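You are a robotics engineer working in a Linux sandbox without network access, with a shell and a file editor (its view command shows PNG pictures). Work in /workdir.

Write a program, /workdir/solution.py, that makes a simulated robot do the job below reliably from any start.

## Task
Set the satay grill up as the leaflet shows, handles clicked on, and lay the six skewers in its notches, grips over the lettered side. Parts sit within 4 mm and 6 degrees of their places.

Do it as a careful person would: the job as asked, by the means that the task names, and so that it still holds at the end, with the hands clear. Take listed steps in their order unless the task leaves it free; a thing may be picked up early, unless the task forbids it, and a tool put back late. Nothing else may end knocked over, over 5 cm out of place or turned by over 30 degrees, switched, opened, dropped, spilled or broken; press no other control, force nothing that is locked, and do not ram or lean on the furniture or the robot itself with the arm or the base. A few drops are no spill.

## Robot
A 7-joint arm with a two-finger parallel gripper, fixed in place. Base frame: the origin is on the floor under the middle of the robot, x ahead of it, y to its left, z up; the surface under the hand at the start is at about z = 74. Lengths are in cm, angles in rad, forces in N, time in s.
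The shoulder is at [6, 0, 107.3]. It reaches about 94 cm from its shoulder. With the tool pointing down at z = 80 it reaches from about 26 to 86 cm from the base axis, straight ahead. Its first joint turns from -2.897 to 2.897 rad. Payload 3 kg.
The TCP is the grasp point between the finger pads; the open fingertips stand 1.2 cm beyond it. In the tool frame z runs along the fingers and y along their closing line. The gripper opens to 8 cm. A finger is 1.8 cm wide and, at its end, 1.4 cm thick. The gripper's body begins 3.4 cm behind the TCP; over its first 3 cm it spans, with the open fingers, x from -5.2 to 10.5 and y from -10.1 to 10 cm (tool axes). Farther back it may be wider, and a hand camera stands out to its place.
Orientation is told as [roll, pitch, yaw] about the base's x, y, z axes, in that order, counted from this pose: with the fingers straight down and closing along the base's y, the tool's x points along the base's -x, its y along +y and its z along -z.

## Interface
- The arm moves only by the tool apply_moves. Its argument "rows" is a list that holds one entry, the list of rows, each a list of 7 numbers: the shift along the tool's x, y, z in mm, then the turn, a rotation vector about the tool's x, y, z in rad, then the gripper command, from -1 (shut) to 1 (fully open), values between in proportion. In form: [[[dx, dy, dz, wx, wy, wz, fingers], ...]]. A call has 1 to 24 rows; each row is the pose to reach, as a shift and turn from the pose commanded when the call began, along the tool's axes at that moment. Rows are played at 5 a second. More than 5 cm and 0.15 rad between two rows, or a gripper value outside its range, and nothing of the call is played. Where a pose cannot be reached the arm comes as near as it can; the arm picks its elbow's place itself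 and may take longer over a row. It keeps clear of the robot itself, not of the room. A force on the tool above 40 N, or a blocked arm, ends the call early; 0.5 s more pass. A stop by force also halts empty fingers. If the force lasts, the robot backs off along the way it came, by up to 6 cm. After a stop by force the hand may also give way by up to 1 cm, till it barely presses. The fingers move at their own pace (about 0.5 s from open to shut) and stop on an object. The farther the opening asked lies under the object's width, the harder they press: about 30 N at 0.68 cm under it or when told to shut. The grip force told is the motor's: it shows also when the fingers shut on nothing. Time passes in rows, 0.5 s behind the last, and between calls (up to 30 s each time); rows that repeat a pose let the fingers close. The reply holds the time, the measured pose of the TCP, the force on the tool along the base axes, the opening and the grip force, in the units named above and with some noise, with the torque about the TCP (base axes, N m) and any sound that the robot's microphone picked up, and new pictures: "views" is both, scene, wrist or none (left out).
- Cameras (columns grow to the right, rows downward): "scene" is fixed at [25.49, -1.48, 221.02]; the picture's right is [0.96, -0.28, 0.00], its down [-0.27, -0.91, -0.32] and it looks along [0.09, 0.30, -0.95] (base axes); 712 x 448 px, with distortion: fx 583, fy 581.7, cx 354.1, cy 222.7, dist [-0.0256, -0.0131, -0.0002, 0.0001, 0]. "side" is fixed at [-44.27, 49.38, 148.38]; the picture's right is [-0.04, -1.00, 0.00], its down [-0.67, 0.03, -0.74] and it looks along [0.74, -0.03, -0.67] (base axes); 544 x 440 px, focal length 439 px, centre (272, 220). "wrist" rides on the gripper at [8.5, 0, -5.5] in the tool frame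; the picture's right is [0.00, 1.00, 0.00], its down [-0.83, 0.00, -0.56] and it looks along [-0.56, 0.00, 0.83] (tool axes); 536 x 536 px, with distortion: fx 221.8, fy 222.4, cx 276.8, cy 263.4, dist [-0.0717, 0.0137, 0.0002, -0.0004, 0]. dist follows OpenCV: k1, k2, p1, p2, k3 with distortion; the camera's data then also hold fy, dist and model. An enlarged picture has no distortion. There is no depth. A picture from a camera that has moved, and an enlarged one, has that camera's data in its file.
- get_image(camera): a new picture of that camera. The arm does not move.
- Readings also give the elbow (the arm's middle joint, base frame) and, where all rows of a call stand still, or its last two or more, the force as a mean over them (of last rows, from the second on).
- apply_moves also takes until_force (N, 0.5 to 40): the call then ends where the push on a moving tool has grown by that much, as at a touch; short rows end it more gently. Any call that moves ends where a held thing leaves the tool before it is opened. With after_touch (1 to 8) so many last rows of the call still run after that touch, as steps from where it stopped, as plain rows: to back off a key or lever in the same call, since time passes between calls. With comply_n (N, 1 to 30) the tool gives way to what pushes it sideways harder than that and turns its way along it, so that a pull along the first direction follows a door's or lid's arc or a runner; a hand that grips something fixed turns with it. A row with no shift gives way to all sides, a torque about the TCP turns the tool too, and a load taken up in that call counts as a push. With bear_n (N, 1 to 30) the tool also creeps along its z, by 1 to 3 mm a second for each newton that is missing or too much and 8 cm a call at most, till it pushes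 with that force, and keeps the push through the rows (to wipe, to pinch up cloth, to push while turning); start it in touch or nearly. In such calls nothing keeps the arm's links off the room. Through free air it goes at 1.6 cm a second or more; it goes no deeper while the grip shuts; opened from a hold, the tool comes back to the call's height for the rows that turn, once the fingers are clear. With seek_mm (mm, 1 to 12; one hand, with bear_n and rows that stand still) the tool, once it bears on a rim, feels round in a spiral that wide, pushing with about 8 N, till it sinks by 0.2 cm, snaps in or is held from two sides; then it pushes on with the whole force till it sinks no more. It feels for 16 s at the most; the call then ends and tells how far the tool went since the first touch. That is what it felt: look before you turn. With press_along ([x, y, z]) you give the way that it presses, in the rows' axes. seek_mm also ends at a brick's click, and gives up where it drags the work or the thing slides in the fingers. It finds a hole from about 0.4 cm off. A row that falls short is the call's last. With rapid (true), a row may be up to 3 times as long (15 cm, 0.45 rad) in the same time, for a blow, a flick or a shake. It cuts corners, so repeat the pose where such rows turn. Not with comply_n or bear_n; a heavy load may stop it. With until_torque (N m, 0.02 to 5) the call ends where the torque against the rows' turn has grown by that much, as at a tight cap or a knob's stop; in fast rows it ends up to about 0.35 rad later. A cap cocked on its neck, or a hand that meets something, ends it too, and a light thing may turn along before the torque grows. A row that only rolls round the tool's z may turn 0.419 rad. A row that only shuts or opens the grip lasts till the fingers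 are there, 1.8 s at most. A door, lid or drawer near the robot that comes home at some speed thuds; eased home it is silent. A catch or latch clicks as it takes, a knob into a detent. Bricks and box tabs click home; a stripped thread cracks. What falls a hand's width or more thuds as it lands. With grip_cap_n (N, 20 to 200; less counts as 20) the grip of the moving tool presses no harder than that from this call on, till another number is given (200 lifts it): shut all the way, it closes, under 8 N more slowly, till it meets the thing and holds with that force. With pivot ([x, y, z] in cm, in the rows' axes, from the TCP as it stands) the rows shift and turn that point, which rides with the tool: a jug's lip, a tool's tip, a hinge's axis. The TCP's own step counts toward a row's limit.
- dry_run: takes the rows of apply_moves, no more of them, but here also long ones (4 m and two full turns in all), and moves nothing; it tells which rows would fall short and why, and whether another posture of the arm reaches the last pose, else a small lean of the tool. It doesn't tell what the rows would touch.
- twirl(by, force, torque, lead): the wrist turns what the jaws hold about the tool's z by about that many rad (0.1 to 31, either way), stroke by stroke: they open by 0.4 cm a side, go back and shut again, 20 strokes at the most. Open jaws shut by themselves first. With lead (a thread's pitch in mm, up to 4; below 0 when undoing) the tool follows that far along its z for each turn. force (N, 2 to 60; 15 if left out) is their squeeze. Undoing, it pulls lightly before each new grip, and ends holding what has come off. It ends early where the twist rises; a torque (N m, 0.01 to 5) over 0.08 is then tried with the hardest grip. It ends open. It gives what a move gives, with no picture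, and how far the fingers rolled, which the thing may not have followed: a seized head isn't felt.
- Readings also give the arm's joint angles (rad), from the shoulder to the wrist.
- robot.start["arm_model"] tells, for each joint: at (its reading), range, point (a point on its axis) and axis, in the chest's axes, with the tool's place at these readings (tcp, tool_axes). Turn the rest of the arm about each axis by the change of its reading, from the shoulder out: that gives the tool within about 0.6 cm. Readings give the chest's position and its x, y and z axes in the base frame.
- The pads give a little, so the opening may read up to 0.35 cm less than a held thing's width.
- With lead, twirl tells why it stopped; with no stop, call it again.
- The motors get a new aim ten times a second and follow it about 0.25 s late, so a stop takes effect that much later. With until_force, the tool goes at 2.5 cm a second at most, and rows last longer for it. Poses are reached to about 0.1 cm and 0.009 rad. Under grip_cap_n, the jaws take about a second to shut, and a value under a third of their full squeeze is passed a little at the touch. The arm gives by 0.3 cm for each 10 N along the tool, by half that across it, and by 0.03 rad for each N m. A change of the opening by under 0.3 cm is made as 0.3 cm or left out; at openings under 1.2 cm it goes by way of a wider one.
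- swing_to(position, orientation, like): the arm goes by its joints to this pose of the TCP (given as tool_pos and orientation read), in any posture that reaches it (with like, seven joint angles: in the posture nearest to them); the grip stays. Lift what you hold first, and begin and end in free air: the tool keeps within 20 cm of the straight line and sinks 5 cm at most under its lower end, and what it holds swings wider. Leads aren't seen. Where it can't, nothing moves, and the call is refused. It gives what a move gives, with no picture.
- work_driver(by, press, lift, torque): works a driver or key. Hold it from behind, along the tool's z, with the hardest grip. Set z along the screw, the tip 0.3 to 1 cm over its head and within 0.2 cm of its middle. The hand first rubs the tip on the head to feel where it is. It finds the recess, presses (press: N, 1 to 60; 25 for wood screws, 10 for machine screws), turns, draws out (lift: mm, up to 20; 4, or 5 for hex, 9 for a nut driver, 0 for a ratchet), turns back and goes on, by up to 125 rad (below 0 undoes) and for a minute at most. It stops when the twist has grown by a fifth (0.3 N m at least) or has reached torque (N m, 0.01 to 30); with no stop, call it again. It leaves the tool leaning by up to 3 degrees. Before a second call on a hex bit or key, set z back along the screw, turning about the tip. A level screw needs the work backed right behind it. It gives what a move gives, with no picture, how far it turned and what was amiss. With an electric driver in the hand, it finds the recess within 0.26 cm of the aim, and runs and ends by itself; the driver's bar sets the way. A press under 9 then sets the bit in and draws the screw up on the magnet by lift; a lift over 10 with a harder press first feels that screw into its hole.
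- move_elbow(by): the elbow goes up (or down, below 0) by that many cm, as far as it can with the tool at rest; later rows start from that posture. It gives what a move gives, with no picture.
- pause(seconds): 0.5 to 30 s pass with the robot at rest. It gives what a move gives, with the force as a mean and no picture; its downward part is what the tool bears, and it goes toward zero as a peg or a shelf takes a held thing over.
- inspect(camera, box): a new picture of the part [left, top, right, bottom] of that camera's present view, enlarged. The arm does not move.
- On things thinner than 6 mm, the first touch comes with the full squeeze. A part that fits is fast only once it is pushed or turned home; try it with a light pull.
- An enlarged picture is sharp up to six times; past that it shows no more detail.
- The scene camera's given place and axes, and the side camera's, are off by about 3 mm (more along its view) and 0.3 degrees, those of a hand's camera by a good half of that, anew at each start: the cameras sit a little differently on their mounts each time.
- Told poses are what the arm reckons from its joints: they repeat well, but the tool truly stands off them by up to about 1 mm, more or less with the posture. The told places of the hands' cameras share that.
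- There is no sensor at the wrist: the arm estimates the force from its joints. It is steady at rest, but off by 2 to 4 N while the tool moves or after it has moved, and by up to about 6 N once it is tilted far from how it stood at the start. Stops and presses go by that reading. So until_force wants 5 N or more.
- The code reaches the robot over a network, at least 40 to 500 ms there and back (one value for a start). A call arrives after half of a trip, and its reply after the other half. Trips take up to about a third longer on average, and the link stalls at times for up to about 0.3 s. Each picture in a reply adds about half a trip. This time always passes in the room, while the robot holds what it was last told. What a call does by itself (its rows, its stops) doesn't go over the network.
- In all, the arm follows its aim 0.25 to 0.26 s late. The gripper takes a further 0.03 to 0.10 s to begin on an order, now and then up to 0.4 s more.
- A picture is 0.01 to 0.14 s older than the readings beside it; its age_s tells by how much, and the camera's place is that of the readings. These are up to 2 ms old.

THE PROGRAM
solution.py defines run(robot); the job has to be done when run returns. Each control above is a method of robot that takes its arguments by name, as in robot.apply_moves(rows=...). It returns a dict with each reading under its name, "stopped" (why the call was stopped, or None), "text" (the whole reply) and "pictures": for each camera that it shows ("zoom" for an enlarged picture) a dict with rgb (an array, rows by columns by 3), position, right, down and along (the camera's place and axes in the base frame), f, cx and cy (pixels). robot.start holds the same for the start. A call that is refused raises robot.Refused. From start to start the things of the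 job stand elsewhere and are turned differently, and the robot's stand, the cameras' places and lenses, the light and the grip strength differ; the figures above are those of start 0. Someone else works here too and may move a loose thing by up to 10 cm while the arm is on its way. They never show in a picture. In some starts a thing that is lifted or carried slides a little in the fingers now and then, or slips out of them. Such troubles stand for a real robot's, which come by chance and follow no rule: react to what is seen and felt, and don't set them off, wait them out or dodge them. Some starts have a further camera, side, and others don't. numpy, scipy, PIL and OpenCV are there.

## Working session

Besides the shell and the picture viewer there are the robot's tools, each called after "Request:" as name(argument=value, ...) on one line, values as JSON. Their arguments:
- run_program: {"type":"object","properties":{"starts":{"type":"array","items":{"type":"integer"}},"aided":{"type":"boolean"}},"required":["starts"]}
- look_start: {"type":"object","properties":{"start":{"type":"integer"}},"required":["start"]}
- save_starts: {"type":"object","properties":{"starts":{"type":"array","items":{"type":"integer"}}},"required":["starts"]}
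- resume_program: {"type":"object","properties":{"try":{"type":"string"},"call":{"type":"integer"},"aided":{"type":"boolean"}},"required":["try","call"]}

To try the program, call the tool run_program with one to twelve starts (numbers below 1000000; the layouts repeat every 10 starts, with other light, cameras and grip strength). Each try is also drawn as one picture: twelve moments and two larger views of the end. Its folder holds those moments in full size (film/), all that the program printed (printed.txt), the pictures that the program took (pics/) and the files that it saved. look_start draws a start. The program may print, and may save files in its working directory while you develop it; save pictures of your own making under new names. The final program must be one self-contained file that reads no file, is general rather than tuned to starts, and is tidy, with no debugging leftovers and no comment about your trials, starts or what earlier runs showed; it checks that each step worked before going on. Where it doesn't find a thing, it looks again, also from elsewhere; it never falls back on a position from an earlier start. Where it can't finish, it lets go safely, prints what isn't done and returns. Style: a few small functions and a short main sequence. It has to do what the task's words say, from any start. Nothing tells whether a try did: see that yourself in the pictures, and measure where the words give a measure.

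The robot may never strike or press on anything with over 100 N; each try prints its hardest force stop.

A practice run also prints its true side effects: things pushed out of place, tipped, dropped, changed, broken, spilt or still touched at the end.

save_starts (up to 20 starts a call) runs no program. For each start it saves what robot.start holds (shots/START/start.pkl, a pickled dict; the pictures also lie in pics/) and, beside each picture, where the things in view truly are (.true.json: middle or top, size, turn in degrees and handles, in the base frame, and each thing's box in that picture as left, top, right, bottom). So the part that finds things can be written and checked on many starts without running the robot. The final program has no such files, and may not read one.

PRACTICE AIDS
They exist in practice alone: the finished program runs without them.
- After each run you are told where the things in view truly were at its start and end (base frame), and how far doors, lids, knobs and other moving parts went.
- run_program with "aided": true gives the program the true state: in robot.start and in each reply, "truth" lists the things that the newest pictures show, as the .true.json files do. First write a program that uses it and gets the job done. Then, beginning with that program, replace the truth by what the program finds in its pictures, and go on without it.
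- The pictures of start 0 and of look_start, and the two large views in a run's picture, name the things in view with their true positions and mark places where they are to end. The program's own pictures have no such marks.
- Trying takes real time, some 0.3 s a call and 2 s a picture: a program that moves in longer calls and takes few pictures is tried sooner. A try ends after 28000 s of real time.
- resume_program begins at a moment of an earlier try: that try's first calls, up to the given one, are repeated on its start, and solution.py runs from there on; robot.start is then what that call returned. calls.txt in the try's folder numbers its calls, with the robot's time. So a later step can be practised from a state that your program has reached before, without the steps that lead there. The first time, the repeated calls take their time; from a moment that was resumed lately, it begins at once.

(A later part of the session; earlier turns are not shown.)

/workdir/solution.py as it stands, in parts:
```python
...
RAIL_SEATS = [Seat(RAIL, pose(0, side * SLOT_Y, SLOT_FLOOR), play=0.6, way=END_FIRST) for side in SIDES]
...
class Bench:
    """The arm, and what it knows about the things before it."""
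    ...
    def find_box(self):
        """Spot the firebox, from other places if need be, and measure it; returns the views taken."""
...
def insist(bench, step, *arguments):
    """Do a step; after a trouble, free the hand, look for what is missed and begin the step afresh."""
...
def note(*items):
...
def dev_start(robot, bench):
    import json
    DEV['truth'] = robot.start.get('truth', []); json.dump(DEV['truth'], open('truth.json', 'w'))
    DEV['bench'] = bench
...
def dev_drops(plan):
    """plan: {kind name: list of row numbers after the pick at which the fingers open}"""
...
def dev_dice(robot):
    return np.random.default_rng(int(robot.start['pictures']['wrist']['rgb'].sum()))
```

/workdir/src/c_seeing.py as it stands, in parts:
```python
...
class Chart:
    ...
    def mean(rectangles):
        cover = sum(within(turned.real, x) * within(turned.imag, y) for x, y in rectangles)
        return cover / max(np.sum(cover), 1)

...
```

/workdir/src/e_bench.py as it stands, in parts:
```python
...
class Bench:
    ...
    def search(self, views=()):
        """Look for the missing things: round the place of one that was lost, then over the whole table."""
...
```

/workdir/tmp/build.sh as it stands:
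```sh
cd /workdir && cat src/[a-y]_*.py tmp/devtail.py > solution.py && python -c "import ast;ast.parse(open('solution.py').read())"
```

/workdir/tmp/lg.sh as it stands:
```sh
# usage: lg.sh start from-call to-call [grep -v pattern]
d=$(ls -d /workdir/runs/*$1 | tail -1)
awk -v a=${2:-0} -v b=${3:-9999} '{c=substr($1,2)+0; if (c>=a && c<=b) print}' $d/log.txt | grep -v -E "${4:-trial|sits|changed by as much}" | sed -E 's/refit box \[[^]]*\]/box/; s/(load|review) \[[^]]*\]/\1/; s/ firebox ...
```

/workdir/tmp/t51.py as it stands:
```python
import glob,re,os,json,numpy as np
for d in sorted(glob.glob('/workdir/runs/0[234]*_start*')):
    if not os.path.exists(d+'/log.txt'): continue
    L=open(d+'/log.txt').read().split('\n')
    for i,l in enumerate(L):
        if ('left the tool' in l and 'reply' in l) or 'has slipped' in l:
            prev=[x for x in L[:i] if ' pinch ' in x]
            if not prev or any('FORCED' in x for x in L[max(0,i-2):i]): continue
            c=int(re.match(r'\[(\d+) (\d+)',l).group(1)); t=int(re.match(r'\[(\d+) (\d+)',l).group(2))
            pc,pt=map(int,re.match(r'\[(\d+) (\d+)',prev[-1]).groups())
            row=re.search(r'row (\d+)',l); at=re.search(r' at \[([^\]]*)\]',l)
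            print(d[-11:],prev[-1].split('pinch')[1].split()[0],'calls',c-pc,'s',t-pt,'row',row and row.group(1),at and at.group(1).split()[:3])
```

```bash
cd /workdir; python tmp/endstats.py 050 057; W=150 sh tmp/lg.sh 057_start121 255 330 | grep -v "box s=" | head -40; W=170 sh tmp/lg.sh 057_start117 455 480 | grep -v "box s="| head -20
```

```text
0 handle -16,0 24 mean [-0.03  0.05  0.05 -0.25] sd [0.04 0.08 0.   0.72] max [0.12 0.15 0.05 1.  ]
1 handle 16,0 24 mean [ 0.04 -0.02  0.05 -0.21] sd [0.04 0.1  0.   0.64] max [0.11 0.21 0.05 1.  ]
2 grate 0,0 24 mean [ 0.01  0.   -0.05 -0.12] sd [0.07 0.04 0.   0.33] max [0.14 0.1  0.05 1.  ]
3 log -9,0 24 mean [-0.07  0.   -0.   -0.54] sd [0.07 0.09 0.   0.91] max [0.18 0.17 0.   3.  ]
4 log 9,0 24 mean [ 0.04 -0.03 -0.   -0.17] sd [0.05 0.09 0.   0.69] max [0.18 0.18 0.   2.  ]
5 log -4,0 24 mean [ 0.02  0.01 -0.    0.17] sd [0.09 0.07 0.   0.55] max [0.2  0.14 0.   2.  ]
6 log 4,0 24 mean [-0.04 -0.03 -0.   -0.12] sd [0.08 0.08 0.   0.67] max [0.22 0.18 0.   2.  ]
7 rail 0,-6 24 mean [ 0.01  0.02  0.   -0.04] sd [0.09 0.04 0.   0.35] max [0.16 0.11 0.   1.  ]
8 rail 0,6 24 mean [ 0.06  0.    0.   -0.04] sd [0.13 0.04 0.   0.2 ] max [0.26 0.11 0.   1.  ]
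9 vegeta -7,0 24 mean [ 0.02  0.06 -0.05 -0.08] sd [0.06 0.1  0.   0.4 ] max [0.13 0.33 0.05 1.  ]
10 shrimp -11,0 24 mean [ 0.02  0.04 -0.05 -0.12] sd [0.07 0.09 0.   0.53] max [0.18 0.17 0.05 1.  ]
11 shrimp -2,0 24 mean [ 0.01  0.05 -0.05 -0.25] sd [0.06 0.08 0.   0.52] max [0.11 0.18 0.05 1.  ]
12 vegeta 7,0 24 mean [ 0.    0.03 -0.05 -0.17] sd [0.09 0.09 0.   0.47] max [0.22 0.24 0.05 1.  ]
13 shrimp 2,0 24 mean [ 0.01  0.02 -0.05 -0.12] sd [0.07 0.07 0.   0.33] max [0.14 0.15 0.05 1.  ]
14 shrimp 11,0 23 mean [ 0.01  0.04 -0.05 -0.22] sd [0.07 0.11 0.   0.51] max [0.14 0.29 0.05 1.  ]
[263] load s=0.90 n=229 err=[0. 0. 0.2 -0.4] rail moved [0. 0.03 0. 0.04 0.03 -0.01]
[263] lowered 0.611
[268] review s=0.92 n=391 err=[0. 0. 0.1 -0.4] rail off [0.19 0.09 0. 0.04 0. -0.04]
[268] PLAN rail [29.32 38.87 74.65 133.54 -0.01 0.11] grip [0. 0. 3.5 0. 0. 0.] 1.900 None
[271] locate [27.67 37.33 74.15 133.6 -0.05 0.07] s=0.99 n=167 rail stand
[271] locate [29.26 38.84 74.65 133.58 -0.04 0.07] s=0.97 n=433 err=[0. 0. 0.2 -0.4] rail
[273] locate [27.69 37.31 74.15 133.62 -0.15 -0.01] s=1.00 n=141 rail stand
[273] locate [29.28 38.84 74.65 133.54 -0.12 -0.01] s=0.95 n=394 err=[0. 0. 0.2 -0.5] rail
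[279] pinch rail -0.011 0.260 34.900
[283] load s=0.96 n=229 err=[0. 0. 0.4 -0.2] rail moved [0.01 -0.03 0. -0.05 0.01 0.02]
[285] load s=0.94 n=229 err=[0.1 0. 0.5 0.3] rail moved [0. -0.07 0. 0.04 0. 0.04]
[299] load s=0.97 n=227 err=[0.1 0. 0.4 -0.2] rail moved [0. 0.08 0. -0.03 -0.01 -0.03]
[299] lowered 0.302
[304] review s=0.57 n=399 err=[0. 0.3 0.1 -0.6] rail off [0.18 -0.33 0. -0.18 -0.01 -0.01]
[304] review s=0.91 n=392 err=[0. 0. 0.1 -0.5] rail off [0.19 0.07 0. -0.05 0. -0.03]
[307] locate [27.64 37.33 74.15 133.64 -0.05 0.13] s=0.98 n=177 rail stand
[309] locate [27.66 37.35 74.14 133.47 -0.07 0.28] s=0.89 n=147 rail stand
[315] pinch rail stand 0.088 1.950 35.000
[319] PLAN vegetable skewer [87.84 13.68 75.76 -42.67 0. 0.] grip [-12.6 0. 0.65 180. 0. 0.] 2.200 None
[323] locate [87.75 13.83 75.72 -42.35 -0.46 0.] s=1.00 n=63 err=[-0.2 0. 0.1 -0.3] vegetable skewer
[325] locate [87.6 14. 75.7 -42.4 -0.66 0.] s=0.98 n=63 err=[-0.4 0. 0.1 -0.4] vegetable skewer
[328] pinch vegetable skewer -0.075 1.290 19.900
[455] review s=0.96 n=80 err=[0. 0. 0.1 -0.1] shrimp skewer off [0.1 -0.04 0.02 -0.43 -0.29 0.01]
[455] review s=0.94 n=81 err=[0. 0.1 0.1 -0.1] shrimp skewer off [0.07 0. 0.01 -0.49 -0.08 0.]
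[455] review s=0.94 n=81 err=[0. 0. 0.1 0.1] shrimp skewer off [0.1 -0.09 0.02 -0.23 -0.52 -0.01]
[455] review s=0.94 n=82 err=[-0.1 -0.1 0.1 -0.1] vegetable skewer off [-0.05 -0.07 0. -0.44 -0.29 -0.01]
[455] review s=0.97 n=82 err=[0. 0.1 0.1 0.] vegetable skewer off [0.07 -0.04 0.02 -0.37 -0.29 0.01]
[455] PLAN shrimp skewer [63.04 26.9 75.47 141.03 -0.53 0.] grip [-11. 0. 0.65 0. 0. 0.] 3.000 None
[458] locate [62.99 27. 75.5 140.74 -0.63 0.] s=0.98 n=91 err=[0.1 0. 0. -0.3] shrimp skewer
[460] locate [62.97 27.03 75.53 140.73 -0.7 0.] s=0.99 n=71 err=[0.1 0. 0. -0.3] shrimp skewer
[466] reply stopped in row 1: the force on the tool passed its limit at 40 N (the readings are from after the stop) at [71.36 20.01 76.06 -39.4 0.8 180.] off [-0.02 0.03 
[466] pinch shrimp skewer 0.003 1.460 0.000
[467] TROUBLE the shrimp skewer was not caught
[467] PLAN shrimp skewer [62.97 27.03 75.53 140.73 -0.7 0.] grip [-11. 0. 0.65 0. 0. 0.] 3.000 None
[470] locate [63.03 27. 75.53 140.11 -0.58 0.] s=0.98 n=89 err=[0.1 0. 0. 0.1] shrimp skewer
[472] locate [63.03 27. 75.57 140.07 -0.62 0.] s=0.98 n=70 err=[0.1 0. 0.1 0.1] shrimp skewer
[478] pinch shrimp skewer -0.047 1.250 17.800
```

```bash
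cd /workdir; cat > tmp/t53.py <<'EOF'
import glob,re,sys,numpy as np
R={}
for d in sorted(sum((glob.glob(f'/workdir/runs/{r}_start*') for r in sys.argv[1:]),[])):
    per={}
    for l in open(d+'/log.txt'):
        m=re.search(r'\] (review|load|locate) .* s=([\d.]+) n=(\d+) err=\[([^\]]*)\](?: tilt=\d+)? ([a-z ]+?)(?: off| moved|$)',l)
        if m and float(m.group(2))>0.5:
            e=np.array(m.group(4).split(),float)
            if np.abs(e[:2]).max()<1: R.setdefault((m.group(1),m.group(5).strip()),[]).append(e); per.setdefault((m.group(1),m.group(5).split()[-1]),[]).append(e)
    print(d[-12:],'skewer review x',np.mean(per.get(('review','skewer'),[[0]]),0)[0].round(2),end='; ')
print()
for k,v in sorted(R.items()):
    v=np.array(v); print(k,len(v),'mean',v.mean(0).round(2),'sd',v.std(0).round(2),'max',np.abs(v).max(0).round(2))
EOF
python tmp/t53.py 050 057; W=150 sh tmp/lg.sh 057_start121 328 345 | grep -v "box s=" | head
```

```text
050_start102 skewer review x -0.05; 050_start104 skewer review x -0.08; 050_start105 skewer review x -0.09; 050_start106 skewer review x -0.02; 050_start107 skewer review x -0.05; 050_start108 skewer review x -0.08; 050_start109 skewer review x 0.04; 050_start110 skewer review x 0.02; 050_start111 skewer review x -0.07; 050_start112 skewer review x -0.03; 050_start113 skewer review x -0.13; /050_start95 skewer review x -0.09; 057_start114 skewer review x -0.1; 057_start115 skewer review x -0.09; 057_start116 skewer review x -0.08; 057_start117 skewer review x -0.0; 057_start118 skewer review x -0.08; 057_start119 skewer review x -0.03; 057_start120 skewer review x -0.02; 057_start121 skewer review x -0.08; 057_start122 skewer review x -0.01; 057_start123 skewer review x -0.02; 057_start124 skewer review x 0.0; /057_start95 skewer review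 x -0.1; 
('load', 'grate') 70 mean [ 0.01  0.    0.1  -0.03] sd [0.06 0.06 0.06 0.32] max [0.2 0.1 0.2 0.7]
('load', 'handle') 144 mean [-0.01  0.    0.08 -0.01] sd [0.07 0.06 0.07 0.33] max [0.2 0.2 0.3 0.8]
('load', 'log') 240 mean [-0.    0.01  0.06 -0.08] sd [0.09 0.07 0.06 0.38] max [0.3 0.2 0.2 1. ]
('load', 'rail') 153 mean [ 0.   -0.02  0.2  -0.08] sd [0.07 0.06 0.19 0.32] max [0.2 0.2 0.9 0.9]
('load', 'shrimp skewer') 283 mean [ 0.04  0.01  0.06 -0.03] sd [0.11 0.06 0.21 0.36] max [0.4 0.2 1.1 1.2]
('load', 'vegetable skewer') 144 mean [-0.03  0.01  0.12 -0.04] sd [0.18 0.05 0.18 0.33] max [0.6 0.2 0.7 1.1]
('locate', 'grate') 53 mean [ 0.04  0.    0.12 -0.03] sd [0.07 0.07 0.04 0.22] max [0.2 0.2 0.2 0.6]
('locate', 'handle') 104 mean [-0.01  0.02  0.06 -0.09] sd [0.07 0.06 0.05 0.35] max [0.2 0.2 0.1 0.8]
('locate', 'log') 310 mean [-0.   -0.    0.01 -0.04] sd [0.09 0.06 0.03 0.38] max [0.2 0.2 0.1 0.8]
('locate', 'rail') 98 mean [ 0.   -0.02  0.12 -0.05] sd [0.06 0.05 0.04 0.27] max [0.1 0.2 0.2 0.6]
('locate', 'shrimp skewer') 230 mean [ 0.02  0.01  0.03 -0.  ] sd [0.11 0.06 0.11 0.28] max [0.7 0.2 0.4 0.9]
('locate', 'vegetable skewer') 147 mean [-0.05  0.    0.1  -0.09] sd [0.16 0.08 0.1  0.38] max [0.7 0.3 0.3 1. ]
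('review', 'grate') 24 mean [-0.04 -0.    0.11 -0.12] sd [0.09 0.07 0.03 0.31] max [0.2 0.2 0.2 0.6]
('review', 'log') 240 mean [-0.01 -0.01  0.08 -0.14] sd [0.07 0.07 0.05 0.36] max [0.2 0.2 0.2 0.9]
('review', 'rail') 72 mean [ 0.02  0.11  0.07 -0.12] sd [0.06 0.18 0.05 0.43] max [0.2 0.4 0.2 1.3]
('review', 'shrimp skewer') 303 mean [-0.05  0.02  0.13 -0.13] sd [0.06 0.07 0.05 0.36] max [0.3 0.2 0.2 1.2]
('review', 'vegetable skewer') 231 mean [-0.05  0.02  0.13 -0.1 ] sd [0.06 0.06 0.05 0.31] max [0.2 0.2 0.2 0.8]
[328] pinch vegetable skewer -0.075 1.290 19.900
[331] load s=0.69 n=49 err=[-0.4 0. 0. 0.2] vegetable skewer moved [-0.01 -0.01 0. -0.2 -0.01 -0.01]
[333] load s=0.66 n=49 err=[-0.4 0. 0. -0.3] tilt=1 vegetable skewer moved [-0.01 -0.02 0. 0.01 -0.01 0.]
[337] load s=0.68 n=47 err=[-0.4 0.1 0. 0.3] vegetable skewer moved [-0.02 0.01 0. -0.03 -0.01 0.]
[337] lowered 0.007
[343] review s=0.97 n=86 err=[-0.1 0. 0.2 -0.3] vegetable skewer off [0.32 -0.06 0.03 0.03 -0.01 0.01]
[343] NUDGE vegetable skewer [-0.27 -0.17] 3.000
```

```bash
cd /workdir; W=150 sh tmp/lg.sh 057_start121 343 365 | grep -v "box s=" | head; grep -E "review.*vegetable" runs/057_start121/log.txt | cut -c1-170 | tail -4;  grep -E "review.*shrimp" runs/057_start123/log.txt | cut -c1-170 | tail -4; grep -c NUDGE runs/05[07]*/log.txt | tr '\n' ' ' | sed 's/runs.//g; s/.log.txt//g'
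```

```text
[343] review s=0.97 n=86 err=[-0.1 0. 0.2 -0.3] vegetable skewer off [0.32 -0.06 0.03 0.03 -0.01 0.01]
[343] NUDGE vegetable skewer [-0.27 -0.17] 3.000
[346] locate [51.31 38.45 85.19 42.78 0.22 0.01] s=0.92 n=86 err=[-0.1 0. 0.2 -0.2] vegetable skewer
[348] locate [51.25 38.35 85.22 42.83 0.48 0.01] s=0.90 n=72 err=[-0.2 -0.1 0.2 -0.2] vegetable skewer
[351] pinch vegetable skewer -0.011 1.290 16.100
[357] review s=0.97 n=84 err=[-0.1 0. 0.1 -0.3] vegetable skewer off [0.05 -0.07 0.04 0.03 -0.01 0.01]
[357] PLAN shrimp skewer [66. -5.49 74.86 -38.18 0.46 0.02] grip [-12.6 0. 0.65 0. 0. 0.] 2.200 None
[360] locate [65.98 -5.49 74.99 -38.41 0.07 0.02] s=0.97 n=89 err=[0. 0. -0.1 -0.4] tilt=21 shrimp skewer
[362] locate [65.77 -5.37 75.1 -38.46 0.95 0.03] s=0.97 n=66 err=[-0.2 0. 0. -0.5] tilt=21 shrimp skewer
[464 626s] review [60.18 28.15 85.12 42.71 -0.4 -0.01] s=0.96 n=83 err=[0. -0.1 0.1 -0.3] vegetable skewer off [-0.12 -0.1 0. 0.09 -0.4 -0.01]
[464 626s] review [51.22 38.31 85.16 42.5 -0.01 0.01] s=0.94 n=85 err=[-0.1 -0.1 0.2 -0.5] vegetable skewer off [0.17 -0.05 0.04 -0.12 -0.01 0.01]
[488 655s] review [60.15 28.17 85.13 42.73 -0.41 -0.01] s=0.95 n=84 err=[0. 0. 0.1 -0.3] vegetable skewer off [-0.12 -0.1 0.01 0.11 -0.41 -0.01]
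[488 655s] review [51.18 38.34 85.17 42.55 -0.03 0.01] s=0.94 n=85 err=[-0.1 0. 0.2 -0.4] vegetable skewer off [0.16 -0.04 0.04 -0.07 -0.03 0.01]
[466 640s] review [52.29 26.03 85.1 -1.41 0.31 0.] s=0.93 n=85 err=[0. 0.1 0.1 0.6] shrimp skewer off [-0.04 0.01 0.05 0.17 0.31 0.]
[466 640s] review [51.86 3.5 85.12 -1.92 0.34 0.] s=0.96 n=84 err=[0. 0.1 0.1 0.1] shrimp skewer off [0.15 -0.02 0.06 -0.33 0.34 0.]
[466 640s] review [52.02 12.49 85.1 -1.6 -0.1 0.] s=0.98 n=84 err=[0. 0.1 0.1 0.4] shrimp skewer off [0.06 -0.03 0.05 -0.01 -0.1 0.]
[466 640s] review [52.06 17.03 85.12 -1.91 -0.1 0.01] s=0.96 n=84 err=[0. 0.1 0.1 0.1] shrimp skewer off [-0.02 0.01 0.06 -0.32 -0.1 0.01]
050_start102:0 050_start104:0 050_start105:0 050_start106:1 050_start107:0 050_start108:1 050_start109:0 050_start110:0 050_start111:2 050_start112:0 050_start113:0 050_start95:0 057_start114:0 057_start115:0 057_start116:3 057_start117:0 057_start118:1 057_start119:0 057_start120:0 057_start121:2 057_start122:0 057_start123:0 057_start124:1 057_start95:0 
```

```bash
cd /workdir; sed -i 's/0\[234\]\*_start/0[2-9]*_start/' tmp/t51.py; python tmp/t51.py | cut -c1-110; ls -d runs/0[2-5]*_start* | wc -l; for r in 039 040 050 057; do grep -l "END worst" runs/${r}_start*/log.txt | wc -l; done
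```

```text
024_start40 log calls 1 s 2 row 3 ['31.56', '72.94', '81.39']
024_start40 shrimp calls 1 s 1 row 3 ['66.2', '7.25', '80.31']
024_start41 handle calls 1 s 1 row 3 ['9.8', '56.33', '81.51']
024_start41 log calls 2 s 2 row 2 ['36.84', '69.03', '81.52']
024_start46 shrimp calls 1 s 2 row 3 ['62.85', '2.64', '80.34']
027_start48 grate calls 1 s 2 row 4 ['57.92', '41.72', '84.1']
027_start48 rail calls 2 s 3 row 5 ['49.2', '32.57', '88.08']
027_start72 log calls 1 s 2 row 3 ['2.43', '53.98', '81.46']
027_start72 vegetable calls 1 s 1 row 3 ['81.05', '5.33', '80.63']
027_start72 vegetable calls 1 s 1 row 4 ['69.6', '33.95', '82.36']
034_start48 fallen calls 9 s 9 row 5 ['44.73', '35.89', '77.91']
037_start48 fallen calls 1 s 1 row 4 ['49.03', '39.2', '81.36']
037_start48 fallen calls 2 s 4 row 4 ['42.4', '36.11', '82.63']
038_start48 fallen calls 3 s 4 row 1 ['44.58', '35.86', '80.9']
039_start80 handle calls 1 s 2 row 3 ['-5.21', '65.74', '81.38']
039_start80 log calls 2 s 3 row 5 ['29.36', '64.83', '81.64']
039_start82 vegetable calls 1 s 2 row 4 ['69.89', '34.05', '83.61']
039_start86 log calls 2 s 5 row 11 ['25.55', '57.65', '86.51']
039_start88 log calls 2 s 4 row 11 ['58.61', '35.62', '88.23']
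039_start88 log calls 2 s 4 row 10 ['64.74', '32.9', '88.11']
039_start88 shrimp calls 1 s 1 row 3 ['56.09', '-26.54', '80.3']
40_start101 shrimp calls 2 s 5 row 11 ['62.7', '16.9', '88.68']
040_start92 grate calls 1 s 2 row 3 ['28.11', '53.91', '83.45']
040_start92 log calls 1 s 1 row 3 ['61.83', '45.25', '81.96']
040_start92 rail calls 1 s 1 row 3 ['20.47', '36.99', '83.14']
040_start94 log calls 2 s 3 row 11 ['41.84', '46.32', '82.32']
040_start95 handle calls 2 s 2 row 1 ['18.15', '43.84', '81.46']
040_start99 shrimp calls 1 s 1 row 3 ['53.02', '-0.22', '80.37']
045_start25 handle calls 3 s 8 row 4 ['9.26', '56.16', '81.37']
045_start26 handle calls 1 s 1 row 3 ['2.59', '55.13', '81.4']
045_start28 handle calls 2 s 2 row 1 ['53.28', '62.69', '81.52']
045_start28 handle calls 3 s 4 row 2 ['53.55', '61.13', '81.51']
046_start21 handle calls 1 s 1 row 3 ['19.07', '50.26', '81.4']
046_start25 handle calls 2 s 3 row 1 ['18.36', '43.81', '82.05']
046_start25 handle calls 1 s 2 row 3 ['17.32', '44.49', '81.38']
50_start104 shrimp calls 1 s 1 row 3 ['54.99', '-8.16', '81.16']
50_start106 log calls 1 s 1 row 3 ['-6.02', '62.33', '81.53']
50_start108 log calls 1 s 1 row 3 ['65.24', '48.56', '81.48']
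50_start112 log calls 1 s 1 row 3 ['36.72', '72.01', '81.59']
050_start95 shrimp calls 2 s 5 row 13 ['56.58', '21.01', '88.85']
050_start95 shrimp calls 2 s 4 row 6 ['51.54', '25.41', '89.79']
050_start95 shrimp calls 2 s 3 row 7 ['44.62', '28.45', '88.79']
57_start114 log calls 2 s 3 row 5 ['27.48', '52.85', '81.48']
57_start116 log calls 1 s 1 row 3 ['33.94', '72.25', '81.4']
057_start95 grate calls 1 s 1 row 5 ['31.52', '60.88', '85.45']
146
12
12
12
12
```

```bash
cd /workdir; cat > tmp/x10.py <<'EOF'
def run(robot):
    bench = Bench(robot); dev_start(robot, bench); dice = dev_dice(robot)
    plan = {'rail': []}; dev_drops(plan); global pick; real = pick; count = [0]; which = int(dice.integers(2))
    def pick(bench, p):
        real(bench, p); plan['rail'][:] = [int(dice.choice([2, 2, 3, 3, 4]))] if count[0] == which else []; count[0] += 1
    bench.search(bench.find_box())
    try:
        insist(bench, fill, RAIL_SEATS)
    except Trouble as t: note('STOPPED', t)
    note('END', [(t['centre'][2], t['tilt']) for t in robot.get_image(camera='scene')['truth'] if 'rail' in t['name']])
EOF
sh tmp/build.sh; cat tmp/x10.py >> solution.py
```

```text
(no output)
```

Request:
run_program(starts=[20,21,22,23,24,25,26,27,28,29], aided=true)

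```text
start 20: the program ran to its end; ended at 196 s after 97 calls; force stops 0; side effects: none; picture: runs/058_start20/film.png
truly, at the start (base frame, cm): grill firebox middle [39.8, 41.1, 79.1], turned -46.0 degrees; fire grate middle [20.2, 57.0, 76.2], turned 46.0 degrees; charcoal log middle [9.3, 65.1, 75.7], turned 103.0 degrees; charcoal log middle [36.2, 80.6, 75.7], turned 87.0 degrees; charcoal log middle [12.3, 75.1, 75.7], turned -147.0 degrees; charcoal log middle [23.5, 80.1, 75.7], turned 25.0 degrees; notched rail middle [27.5, 29.0, 76.3], turned -41.0 degrees; notched rail middle [30.3, 32.3, 76.3], turned -41.0 degrees; shrimp skewer middle [47.5, 7.2, 75.4], turned -123.0 degrees; vegetable skewer middle [72.4, 19.7, 75.6], turned -150.0 degrees; shrimp skewer middle [56.6, 9.7, 75.5], turned 45.0 degrees; shrimp skewer middle [60.2, 13.3, 75.5], turned 45.0 degrees; vegetable skewer middle [67.7, 38.6, 74.8], turned -143.0 degrees; shrimp skewer middle [63.8, 16.9, 75.5], turned 45.0 degrees; grill handle middle [-5.2, 65.8, 75.2], turned -88.0 degrees; grill handle middle [3.4, 53.8, 75.2], turned 150.0 degrees
truly, at the end (base frame, cm): grill firebox middle [39.8, 41.1, 79.1], turned -46.0 degrees; fire grate middle [17.2, 61.3, 76.2], turned 26.0 degrees; charcoal log middle [9.1, 65.4, 75.7], turned 108.0 degrees; charcoal log middle [36.2, 80.6, 75.7], turned 87.0 degrees; charcoal log middle [12.3, 75.1, 75.7], turned -147.0 degrees; charcoal log middle [23.5, 80.1, 75.7], turned 25.0 degrees; notched rail middle [35.3, 36.8, 84.0], turned 134.0 degrees; notched rail middle [19.0, 40.3, 75.8], turned -46.0 degrees; shrimp skewer middle [47.5, 7.2, 75.4], turned -123.0 degrees; vegetable skewer middle [72.4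, 19.7, 75.6], turned -150.0 degrees; shrimp skewer middle [56.6, 9.7, 75.5], turned 45.0 degrees; shrimp skewer middle [60.2, 13.3, 75.5], turned 45.0 degrees; vegetable skewer middle [67.7, 38.6, 74.8], turned -143.0 degrees; shrimp skewer middle [63.8, 16.9, 75.5], turned 45.0 degrees; grill handle middle [-5.2, 65.8, 75.2], turned -88.0 degrees; grill handle middle [1.4, 54.8, 75.2], turned 176.0 degrees
Trying again: the arm was stopped on its way (None)
Trying again: the place for the next part is out of reach
Trying again: the place for the next part is out of reach
Trying again: the place for the next part is out of reach
Trying again: the place for the next part is out of reach
Trying again: the place for the next part is out of reach
Trying again: the place for the next part is out of reach

start 21: the program ran to its end; ended at 283 s after 114 calls; force stops 0; side effects: none; picture: runs/058_start21/film.png
truly, at the start (base frame, cm): grill firebox middle [55.6, 33.3, 79.1], turned -47.0 degrees; fire grate middle [35.1, 54.7, 76.2], turned 60.0 degrees; charcoal log middle [18.4, 62.1, 75.7], turned -41.0 degrees; charcoal log middle [37.6, 77.9, 75.7], turned -71.0 degrees; charcoal log middle [22.8, 72.0, 75.7], turned 49.0 degrees; charcoal log middle [55.1, 50.7, 75.7], turned -134.0 degrees; notched rail middle [42.2, 22.3, 76.3], turned -46.0 degrees; notched rail middle [45.4, 25.4, 76.3], turned -46.0 degrees; shrimp skewer middle [64.1, -4.0, 75.1], turned -128.0 degrees; vegetable skewer middle [81.6, 13.4, 75.6], turned 45.0 degrees; shrimp skewer middle [70.7, 2.6, 75.5], turned 45.0 degrees; shrimp skewer middle [74.4, 6.2, 75.5], turned 45.0 degrees; vegetable skewer middle [86.1, 15.4, 75.6], turned -132.0 degrees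; shrimp skewer middle [78.0, 9.8, 75.5], turned 45.0 degrees; grill handle middle [9.8, 56.2, 75.2], turned 31.0 degrees; grill handle middle [18.1, 44.9, 75.2], turned 59.0 degrees
truly, at the end (base frame, cm): grill firebox middle [55.6, 33.3, 79.1], turned -47.0 degrees; fire grate middle [33.1, 59.9, 76.2], turned 44.0 degrees; charcoal log middle [18.4, 62.1, 75.7], turned -41.0 degrees; charcoal log middle [37.6, 77.9, 75.7], turned -71.0 degrees; charcoal log middle [22.8, 72.0, 75.7], turned 49.0 degrees; charcoal log middle [55.1, 50.7, 75.7], turned -134.0 degrees; notched rail middle [50.9, 29.1, 84.0], turned 133.0 degrees; notched rail middle [35.1, 39.7, 76.3], turned -40.0 degrees; shrimp skewer middle [64.1, -4.0, 75.1], turned -128.0 degrees; vegetable skewer middle [81.6, 13.4, 75.6], turned 45.0 degrees; shrimp skewer middle [70.7, 2.6, 75.5], turned 45.0 degrees; shrimp skewer middle [74.4, 6.2, 75.5], turned 45.0 degrees; vegetable skewer middle [86.1, 15.4, 75.6], turned -132.0 degrees; shrimp skewer middle [78.0, 9.8, 75.5], turned 45.0 degrees; grill handle middle [9.8, 56.2, 75.2], turned 31.0 degrees; grill handle middle [18.1, 44.9, 75.2], turned 59.0 degrees
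Trying again: the arm was stopped on its way (stopped in row 3: the held thing left the tool; the commanded pose is now the measured one)
Trying again: the arm was stopped on its way (None)
Trying again: no rail can be reached
Trying again: no rail can be reached
Trying again: no rail can be reached
Trying again: no rail can be reached
Trying again: no rail can be reached

start 22: the program ran to its end; ended at 200 s after 94 calls; force stops 0; side effects: none; picture: runs/058_start22/film.png
truly, at the start (base frame, cm): grill firebox middle [46.8, 34.4, 79.1], turned -51.0 degrees; fire grate middle [28.2, 53.8, 76.2], turned 49.0 degrees; charcoal log middle [5.3, 55.6, 75.7], turned -61.0 degrees; charcoal log middle [43.1, 79.4, 75.7], turned -140.0 degrees; charcoal log middle [37.4, 74.4, 75.7], turned -138.0 degrees; charcoal log middle [58.0, 48.3, 75.7], turned 3.0 degrees; notched rail middle [37.1, 17.5, 76.3], turned -50.0 degrees; notched rail middle [40.4, 20.3, 76.3], turned -50.0 degrees; shrimp skewer middle [58.3, -5.4, 75.1], turned -142.0 degrees; vegetable skewer middle [75.6, 11.9, 75.6], turned 40.0 degrees; shrimp skewer middle [63.8, 2.1, 75.5], turned 40.0 degrees; shrimp skewer middle [67.7, 5.4, 75.5], turned 40.0 degrees; vegetable skewer middle [72.2, 37.4, 74.8], turned -136.0 degrees; shrimp skewer middle [71.7, 8.7, 75.5], turned 40.0 degrees; grill handle middle [16.0, 39.3, 75.2], turned 79.0 degrees; grill handle middle [17.9, 60.5, 75.2], turned 118.0 degrees
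truly, at the end (base frame, cm): grill firebox middle [46.8, 34.4, 79.1], turned -51.0 degrees; fire grate middle [28.2, 53.8, 76.2], turned 49.0 degrees; charcoal log middle [5.3, 55.6, 75.7], turned -61.0 degrees; charcoal log middle [43.1, 79.4, 75.7], turned -140.0 degrees; charcoal log middle [37.4, 74.4, 75.7], turned -138.0 degrees; charcoal log middle [58.0, 48.3, 75.7], turned 3.0 degrees; notched rail middle [18.6, 35.2, 76.2], turned -52.0 degrees; notched rail middle [42.0, 30.4, 84.0], turned 129.0 degrees; shrimp skewer middle [58.3, -5.4, 75.1], turned -142.0 degrees; vegetable skewer middle [75.6, 11.9, 75.6], turned 40.0 degrees; shrimp skewer middle [63.8, 2.1, 75.5], turned 40.0 degrees; shrimp skewer middle [67.7, 5.4, 75.5], turned 40.0 degrees; vegetable skewer middle [72.2, 37.4, 74.8], turned -136.0 degrees; shrimp skewer middle [71.7, 8.7, 75.5], turned 40.0 degrees; grill handle middle [9.7, 45.3, 75.2], turned 62.0 degrees; grill handle middle [17.9, 60.5, 75.2], turned 118.0 degrees
Trying again: the arm was stopped on its way (None)
Trying again: the place for the next part is out of reach
Trying again: the place for the next part is out of reach
Trying again: the place for the next part is out of reach
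Trying again: the place for the next part is out of reach
Trying again: the place for the next part is out of reach
Trying again: the place for the next part is out of reach

start 23: the program ran to its end; ended at 439 s after 103 calls; force stops 0; side effects: none; picture: runs/058_start23/film.png
truly, at the start (base frame, cm): grill firebox middle [52.0, 14.6, 79.1], turned -92.0 degrees; fire grate middle [53.0, 41.7, 76.2], turned 0.0 degrees; charcoal log middle [44.5, 60.5, 75.7], turned -143.0 degrees; charcoal log middle [71.4, 32.0, 75.7], turned 77.0 degrees; charcoal log middle [56.3, 57.9, 75.7], turned -175.0 degrees; charcoal log middle [66.7, 57.7, 75.7], turned 74.0 degrees; notched rail middle [35.3, 18.3, 76.3], turned -91.0 degrees; notched rail middle [39.7, 18.2, 76.3], turned -91.0 degrees; shrimp skewer middle [36.0, -12.8, 75.5], turned 2.0 degrees; vegetable skewer middle [69.2, 13.7, 74.8], turned -163.0 degrees; shrimp skewer middle [42.3, -18.3, 75.5], turned -3.0 degrees; shrimp skewer middle [47.4, -18.5, 75.5], turned -3.0 degrees; vegetable skewer middle [60.3, -21.4, 75.6], turned 2.0 degrees; shrimp skewer middle [52.5, -18.7, 75.5], turned -3.0 degrees; grill handle middle [34.4, 48.6, 75.2], turned -21.0 degrees; grill handle middle [33.1, 63.1, 75.2], turned 53.0 degrees
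truly, at the end (base frame, cm): grill firebox middle [52.0, 14.6, 79.1], turned -92.0 degrees; fire grate middle [53.7, 46.1, 76.2], turned -17.0 degrees; charcoal log middle [44.5, 60.5, 75.7], turned -143.0 degrees; charcoal log middle [71.4, 32.0, 75.7], turned 77.0 degrees; charcoal log middle [56.3, 57.9, 75.7], turned -175.0 degrees; charcoal log middle [66.7, 57.7, 75.7], turned 74.0 degrees; notched rail middle [37.7, 32.8, 77.5], turned -92.0 degrees; notched rail middle [39.5, 30.4, 76.3], turned -92.0 degrees; shrimp skewer middle [36.0, -12.8, 75.5], turned 2.0 degrees; vegetable skewer middle [69.2, 13.7, 74.8], turned -163.0 degrees; shrimp skewer middle [42.3, -18.3, 75.5], turned -3.0 degrees; shrimp skewer middle [47.4, -18.5, 75.5], turned -3.0 degrees; vegetable skewer middle [60.3, -21.4, 75.6], turned 2.0 degrees; shrimp skewer middle [52.5, -18.7, 75.5], turned -3.0 degrees; grill handle middle [34.0, 48.8, 75.2], turned -18.0 degrees; grill handle middle [33.1, 63.1, 75.2], turned 53.0 degrees
Trying again: the arm was stopped on its way (None)
Trying again: no rail can be reached
Trying again: no rail can be reached
Trying again: no rail can be reached
Trying again: no rail can be reached
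Trying again: no rail can be reached
Trying again: no rail can be reached

start 24: the program ran to its end; ended at 266 s after 126 calls; force stops 0; side effects: none; picture: runs/058_start24/film.png
truly, at the start (base frame, cm): grill firebox middle [58.7, 22.5, 79.1], turned -41.0 degrees; fire grate middle [37.7, 39.0, 76.2], turned 48.0 degrees; charcoal log middle [16.9, 55.0, 75.7], turned -80.0 degrees; charcoal log middle [42.0, 71.8, 75.7], turned -67.0 degrees; charcoal log middle [33.5, 63.1, 75.7], turned 123.0 degrees; charcoal log middle [29.2, 50.2, 75.7], turned -68.0 degrees; notched rail middle [42.2, 8.3, 76.3], turned -49.0 degrees; notched rail middle [45.5, 11.2, 76.3], turned -49.0 degrees; shrimp skewer middle [61.3, -14.3, 75.2], turned -135.0 degrees; vegetable skewer middle [82.6, -1.9, 75.6], turned 45.0 degrees; shrimp skewer middle [71.8, -12.7, 75.5], turned 45.0 degrees; shrimp skewer middle [75.4, -9.1, 75.5], turned 45.0 degrees; vegetable skewer middle [86.2, 1.7, 75.6], turned 45.0 degrees; shrimp skewer middle [79.0, -5.5, 75.5], turned 45.0 degrees; grill handle middle [13.9, 40.1, 75.2], turned -78.0 degrees; grill handle middle [25.9, 24.2, 75.2], turned -106.0 degrees
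truly, at the end (base frame, cm): grill firebox middle [58.7, 22.5, 79.1], turned -41.0 degrees; fire grate middle [37.7, 39.0, 76.2], turned 48.0 degrees; charcoal log middle [16.9, 55.0, 75.7], turned -80.0 degrees; charcoal log middle [42.0, 71.8, 75.7], turned -67.0 degrees; charcoal log middle [33.5, 63.1, 75.7], turned 123.0 degrees; charcoal log middle [29.2, 50.2, 75.7], turned -68.0 degrees; notched rail middle [54.7, 17.7, 84.0], turned 139.0 degrees; notched rail middle [62.8, 27.3, 84.0], turned 139.0 degrees; shrimp skewer middle [61.3, -14.3, 75.2], turned -135.0 degrees; vegetable skewer middle [82.6, -1.9, 75.6], turned 45.0 degrees; shrimp skewer middle [71.8, -12.7, 75.5], turned 45.0 degrees; shrimp skewer middle [75.4, -9.1, 75.5], turned 45.0 degrees; vegetable skewer middle [86.2, 1.7, 75.6], turned 45.0 degrees; shrimp skewer middle [79.0, -5.5, 75.5], turned 45.0 degrees; grill handle middle [13.9, 40.1, 75.2], turned -78.0 degrees; grill handle middle [25.9, 24.2, 75.2], turned -106.0 degrees
Trying again: the arm was stopped on its way (None)

start 25: the program ran to its end; ended at 232 s after 125 calls; force stops 0; side effects: none; picture: runs/058_start25/film.png
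truly, at the start (base frame, cm): grill firebox middle [47.7, 41.4, 79.1], turned -40.0 degrees; fire grate middle [31.5, 60.9, 76.2], turned 46.0 degrees; charcoal log middle [5.0, 70.5, 75.7], turned -13.0 degrees; charcoal log middle [19.4, 74.0, 75.7], turned -112.0 degrees; charcoal log middle [51.3, 59.7, 75.7], turned -41.0 degrees; charcoal log middle [44.1, 78.2, 75.7], turned -141.0 degrees; notched rail middle [33.6, 29.8, 76.3], turned -44.0 degrees; notched rail middle [36.6, 33.0, 76.3], turned -44.0 degrees; shrimp skewer middle [60.2, 1.9, 75.5], turned 45.0 degrees; vegetable skewer middle [74.5, 16.4, 75.6], turned 45.0 degrees; shrimp skewer middle [63.8, 5.5, 75.5], turned 45.0 degrees; shrimp skewer middle [67.3, 9.2, 75.5], turned 45.0 degrees; vegetable skewer middle [82.7, 22.6, 75.4], turned -103.0 degrees; shrimp skewer middle [70.9, 12.8, 75.5], turned 45.0 degrees; grill handle middle [9.2, 56.0, 75.2], turned 76.0 degrees; grill handle middle [18.1, 43.9, 75.2], turned 54.0 degrees
truly, at the end (base frame, cm): grill firebox middle [47.7, 41.4, 79.1], turned -40.0 degrees; fire grate middle [31.8, 61.8, 76.2], turned 46.0 degrees; charcoal log middle [5.0, 70.5, 75.7], turned -13.0 degrees; charcoal log middle [19.4, 74.0, 75.7], turned -112.0 degrees; charcoal log middle [51.3, 59.7, 75.7], turned -41.0 degrees; charcoal log middle [44.1, 78.2, 75.7], turned -141.0 degrees; notched rail middle [43.6, 36.7, 84.0], turned 140.0 degrees; notched rail middle [51.8, 46.2, 84.0], turned 140.0 degrees; shrimp skewer middle [60.2, 1.9, 75.5], turned 45.0 degrees; vegetable skewer middle [74.5, 16.4, 75.6], turned 45.0 degrees; shrimp skewer middle [63.8, 5.5, 75.5], turned 45.0 degrees; shrimp skewer middle [67.3, 9.2, 75.5], turned 45.0 degrees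; vegetable skewer middle [82.7, 22.6, 75.4], turned -103.0 degrees; shrimp skewer middle [70.9, 12.8, 75.5], turned 45.0 degrees; grill handle middle [9.2, 56.0, 75.2], turned 76.0 degrees; grill handle middle [9.9, 48.0, 75.2], turned 80.0 degrees
Trying again: the arm was stopped on its way (None)

start 26: the program ran to its end; ended at 189 s after 95 calls; force stops 0; side effects: none; picture: runs/058_start26/film.png
truly, at the start (base frame, cm): grill firebox middle [41.5, 40.5, 79.1], turned -42.0 degrees; fire grate middle [22.1, 59.9, 76.2], turned 45.0 degrees; charcoal log middle [3.5, 70.9, 75.7], turned -31.0 degrees; charcoal log middle [16.2, 75.3, 75.7], turned -101.0 degrees; charcoal log middle [37.6, 74.4, 75.7], turned -124.0 degrees; charcoal log middle [25.2, 83.9, 75.7], turned 138.0 degrees; notched rail middle [26.3, 30.0, 76.3], turned -47.0 degrees; notched rail middle [29.5, 33.0, 76.3], turned -47.0 degrees; shrimp skewer middle [50.6, 1.2, 75.2], turned 38.0 degrees; vegetable skewer middle [67.2, 19.7, 75.6], turned 47.0 degrees; shrimp skewer middle [56.7, 8.5, 75.5], turned 47.0 degrees; shrimp skewer middle [60.2, 12.2, 75.5], turned 47.0 degrees; vegetable skewer middle [62.1, 40.7, 74.8], turned -116.0 degrees; shrimp skewer middle [63.7, 16.0, 75.5], turned 47.0 degrees; grill handle middle [2.3, 54.5, 75.2], turned 54.0 degrees; grill handle middle [10.6, 44.1, 75.2], turned 67.0 degrees
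truly, at the end (base frame, cm): grill firebox middle [41.5, 40.5, 79.1], turned -42.0 degrees; fire grate middle [19.7, 63.4, 76.2], turned 29.0 degrees; charcoal log middle [3.5, 70.9, 75.7], turned -31.0 degrees; charcoal log middle [16.2, 75.3, 75.7], turned -101.0 degrees; charcoal log middle [37.6, 74.4, 75.7], turned -124.0 degrees; charcoal log middle [25.2, 83.9, 75.7], turned 138.0 degrees; notched rail middle [37.2, 35.9, 84.0], turned 138.0 degrees; notched rail middle [21.6, 41.5, 75.8], turned -54.0 degrees; shrimp skewer middle [50.6, 1.2, 75.2], turned 38.0 degrees; vegetable skewer middle [67.2, 19.7, 75.6], turned 47.0 degrees; shrimp skewer middle [56.7, 8.5, 75.5], turned 47.0 degrees; shrimp skewer middle [60.2, 12.2, 75.5], turned 47.0 degrees; vegetable skewer middle [62.1, 40.7, 74.8], turned -116.0 degrees; shrimp skewer middle [63.7, 16.0, 75.5], turned 47.0 degrees; grill handle middle [1.8, 54.7, 75.2], turned 56.0 degrees; grill handle middle [4.8, 46.0, 75.2], turned 89.0 degrees
Trying again: the arm was stopped on its way (None)
Trying again: the place for the next part is out of reach
Trying again: the place for the next part is out of reach
Trying again: the place for the next part is out of reach
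Trying again: the place for the next part is out of reach
Trying again: the place for the next part is out of reach
Trying again: the place for the next part is out of reach

start 27: the program ran to its end; ended at 293 s after 163 calls; force stops 0; side effects: none; picture: runs/058_start27/film.png
truly, at the start (base frame, cm): grill firebox middle [41.3, 49.9, 79.1], turned -36.0 degrees; fire grate middle [19.9, 65.1, 76.2], turned 44.0 degrees; charcoal log middle [-0.3, 80.8, 75.7], turned 137.0 degrees; charcoal log middle [16.7, 78.6, 75.7], turned 50.0 degrees; charcoal log middle [45.9, 65.3, 75.7], turned -144.0 degrees; charcoal log middle [30.0, 83.1, 75.7], turned 132.0 degrees; notched rail middle [28.7, 35.7, 76.3], turned -45.0 degrees; notched rail middle [31.8, 38.8, 76.3], turned -45.0 degrees; shrimp skewer middle [46.1, 13.1, 74.7], turned 46.0 degrees; vegetable skewer middle [68.1, 29.3, 75.6], turned 51.0 degrees; shrimp skewer middle [58.3, 13.1, 75.5], turned -129.0 degrees; shrimp skewer middle [61.7, 21.4, 75.5], turned 51.0 degrees; vegetable skewer middle [74.7, 31.7, 75.6], turned -138.0 degrees; shrimp skewer middle [64.9, 25.4, 75.5], turned 51.0 degrees; grill handle middle [2.3, 64.5, 75.2], turned 83.0 degrees; grill handle middle [10.4, 48.2, 75.2], turned -137.0 degrees
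truly, at the end (base frame, cm): grill firebox middle [41.3, 49.8, 79.1], turned -37.0 degrees; fire grate middle [19.9, 65.1, 76.2], turned 44.0 degrees; charcoal log middle [-0.3, 80.8, 75.7], turned 137.0 degrees; charcoal log middle [16.7, 78.6, 75.7], turned 50.0 degrees; charcoal log middle [45.9, 65.3, 75.7], turned -144.0 degrees; charcoal log middle [30.0, 83.1, 75.7], turned 132.0 degrees; notched rail middle [36.1, 45.7, 82.4], turned 143.0 degrees; notched rail middle [31.8, 38.8, 76.3], turned -45.0 degrees; shrimp skewer middle [46.1, 13.1, 74.7], turned 46.0 degrees; vegetable skewer middle [68.1, 29.3, 75.6], turned 51.0 degrees; shrimp skewer middle [58.3, 13.1, 75.5], turned -129.0 degrees; shrimp skewer middle [61.7, 21.4, 75.5], turned 51.0 degrees; vegetable skewer middle [74.7, 31.7, 75.6], turned -138.0 degrees; shrimp skewer middle [64.9, 25.4, 75.5], turned 51.0 degrees; grill handle middle [2.3, 64.5, 75.2], turned 83.0 degrees; grill handle middle [10.4, 48.2, 75.2], turned -137.0 degrees
Trying again: the arm was stopped on its way (None)
Trying again: the rail was not caught
Trying again: the rail was not caught
Trying again: the rail was not caught
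Trying again: the rail was not caught
Trying again: the rail was not caught
Trying again: the rail was not caught

start 28: the program ran to its end; ended at 266 s after 145 calls; force stops 0; side effects: none; picture: runs/058_start28/film.png
truly, at the start (base frame, cm): grill firebox middle [60.0, 15.6, 79.1], turned -94.0 degrees; fire grate middle [58.0, 41.7, 76.2], turned 0.0 degrees; charcoal log middle [49.2, 54.1, 75.7], turned 0.0 degrees; charcoal log middle [55.0, 53.1, 75.7], turned -2.0 degrees; charcoal log middle [62.1, 55.5, 75.7], turned -3.0 degrees; charcoal log middle [73.2, 54.8, 75.7], turned -147.0 degrees; notched rail middle [41.4, 18.1, 76.3], turned -98.0 degrees; notched rail middle [45.8, 17.5, 76.3], turned -98.0 degrees; shrimp skewer middle [40.8, -17.7, 75.5], turned -1.0 degrees; vegetable skewer middle [61.2, -17.9, 75.6], turned -1.0 degrees; shrimp skewer middle [45.9, -17.7, 75.5], turned -1.0 degrees; shrimp skewer middle [51.0, -17.8, 75.5], turned -1.0 degrees; vegetable skewer middle [83.1, -12.5, 74.8], turned 163.0 degrees; shrimp skewer middle [56.1, -17.8, 75.5], turned -1.0 degrees; grill handle middle [57.9, 66.7, 75.2], turned 100.0 degrees; grill handle middle [40.5, 49.2, 75.2], turned 1.0 degrees
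truly, at the end (base frame, cm): grill firebox middle [60.0, 15.6, 79.1], turned -94.0 degrees; fire grate middle [57.5, 46.7, 76.2], turned -22.0 degrees; charcoal log middle [51.3, 59.7, 75.7], turned -8.0 degrees; charcoal log middle [56.7, 57.6, 75.7], turned -8.0 degrees; charcoal log middle [62.1, 55.5, 75.7], turned -3.0 degrees; charcoal log middle [73.2, 54.8, 75.7], turned -147.0 degrees; notched rail middle [53.7, 15.8, 84.9], turned -94.0 degrees; notched rail middle [66.0, 12.1, 82.6], turned -94.0 degrees; shrimp skewer middle [40.8, -17.7, 75.5], turned -1.0 degrees; vegetable skewer middle [61.2, -17.9, 75.6], turned -1.0 degrees; shrimp skewer middle [45.9, -17.7, 75.5], turned -1.0 degrees; shrimp skewer middle [51.0, -17.8, 75.5], turned -1.0 degrees; vegetable skewer middle [83.1, -12.5, 74.8], turned 163.0 degrees; shrimp skewer middle [56.1, -17.8, 75.5], turned -1.0 degrees; grill handle middle [57.9, 66.7, 75.2], turned 100.0 degrees; grill handle middle [40.7, 50.6, 75.2], turned -4.0 degrees
Trying again: the arm was stopped on its way (None)

start 29: the program ran to its end; ended at 205 s after 116 calls; force stops 0; side effects: none; picture: runs/058_start29/film.png
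truly, at the start (base frame, cm): grill firebox middle [39.6, 45.7, 79.1], turned 137.0 degrees; fire grate middle [15.9, 58.4, 76.2], turned 41.0 degrees; charcoal log middle [-11.6, 60.9, 75.7], turned 38.0 degrees; charcoal log middle [-1.9, 75.0, 75.7], turned 41.0 degrees; charcoal log middle [35.2, 78.9, 75.7], turned 78.0 degrees; charcoal log middle [17.1, 80.9, 75.7], turned -49.0 degrees; notched rail middle [23.8, 24.9, 76.3], turned -44.0 degrees; notched rail middle [26.9, 28.0, 76.3], turned -44.0 degrees; shrimp skewer middle [46.9, 5.8, 75.5], turned 45.0 degrees; vegetable skewer middle [61.2, 20.3, 75.6], turned 45.0 degrees; shrimp skewer middle [50.5, 9.4, 75.5], turned 45.0 degrees; shrimp skewer middle [54.0, 13.0, 75.5], turned 45.0 degrees; vegetable skewer middle [75.8, 29.5, 74.9], turned 101.0 degrees; shrimp skewer middle [57.6, 16.7, 75.5], turned 45.0 degrees; grill handle middle [6.2, 63.3, 75.2], turned 143.0 degrees; grill handle middle [21.5, 41.7, 75.2], turned -137.0 degrees
truly, at the end (base frame, cm): grill firebox middle [39.5, 45.8, 79.1], turned 137.0 degrees; fire grate middle [15.9, 58.4, 76.2], turned 41.0 degrees; charcoal log middle [-11.6, 60.9, 75.7], turned 38.0 degrees; charcoal log middle [-1.9, 75.0, 75.7], turned 41.0 degrees; charcoal log middle [35.2, 78.9, 75.7], turned 78.0 degrees; charcoal log middle [17.1, 80.9, 75.7], turned -49.0 degrees; notched rail middle [43.7, 50.5, 84.0], turned -43.0 degrees; notched rail middle [35.2, 41.3, 84.0], turned -43.0 degrees; shrimp skewer middle [46.9, 5.8, 75.5], turned 45.0 degrees; vegetable skewer middle [61.2, 20.3, 75.6], turned 45.0 degrees; shrimp skewer middle [50.5, 9.4, 75.5], turned 45.0 degrees; shrimp skewer middle [54.0, 13.0, 75.5], turned 45.0 degrees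; vegetable skewer middle [75.8, 29.5, 74.9], turned 101.0 degrees; shrimp skewer middle [57.6, 16.7, 75.5], turned 45.0 degrees; grill handle middle [6.2, 63.3, 75.2], turned 143.0 degrees; grill handle middle [21.5, 41.7, 75.2], turned -137.0 degrees
Trying again: the arm was stopped on its way (None)
```

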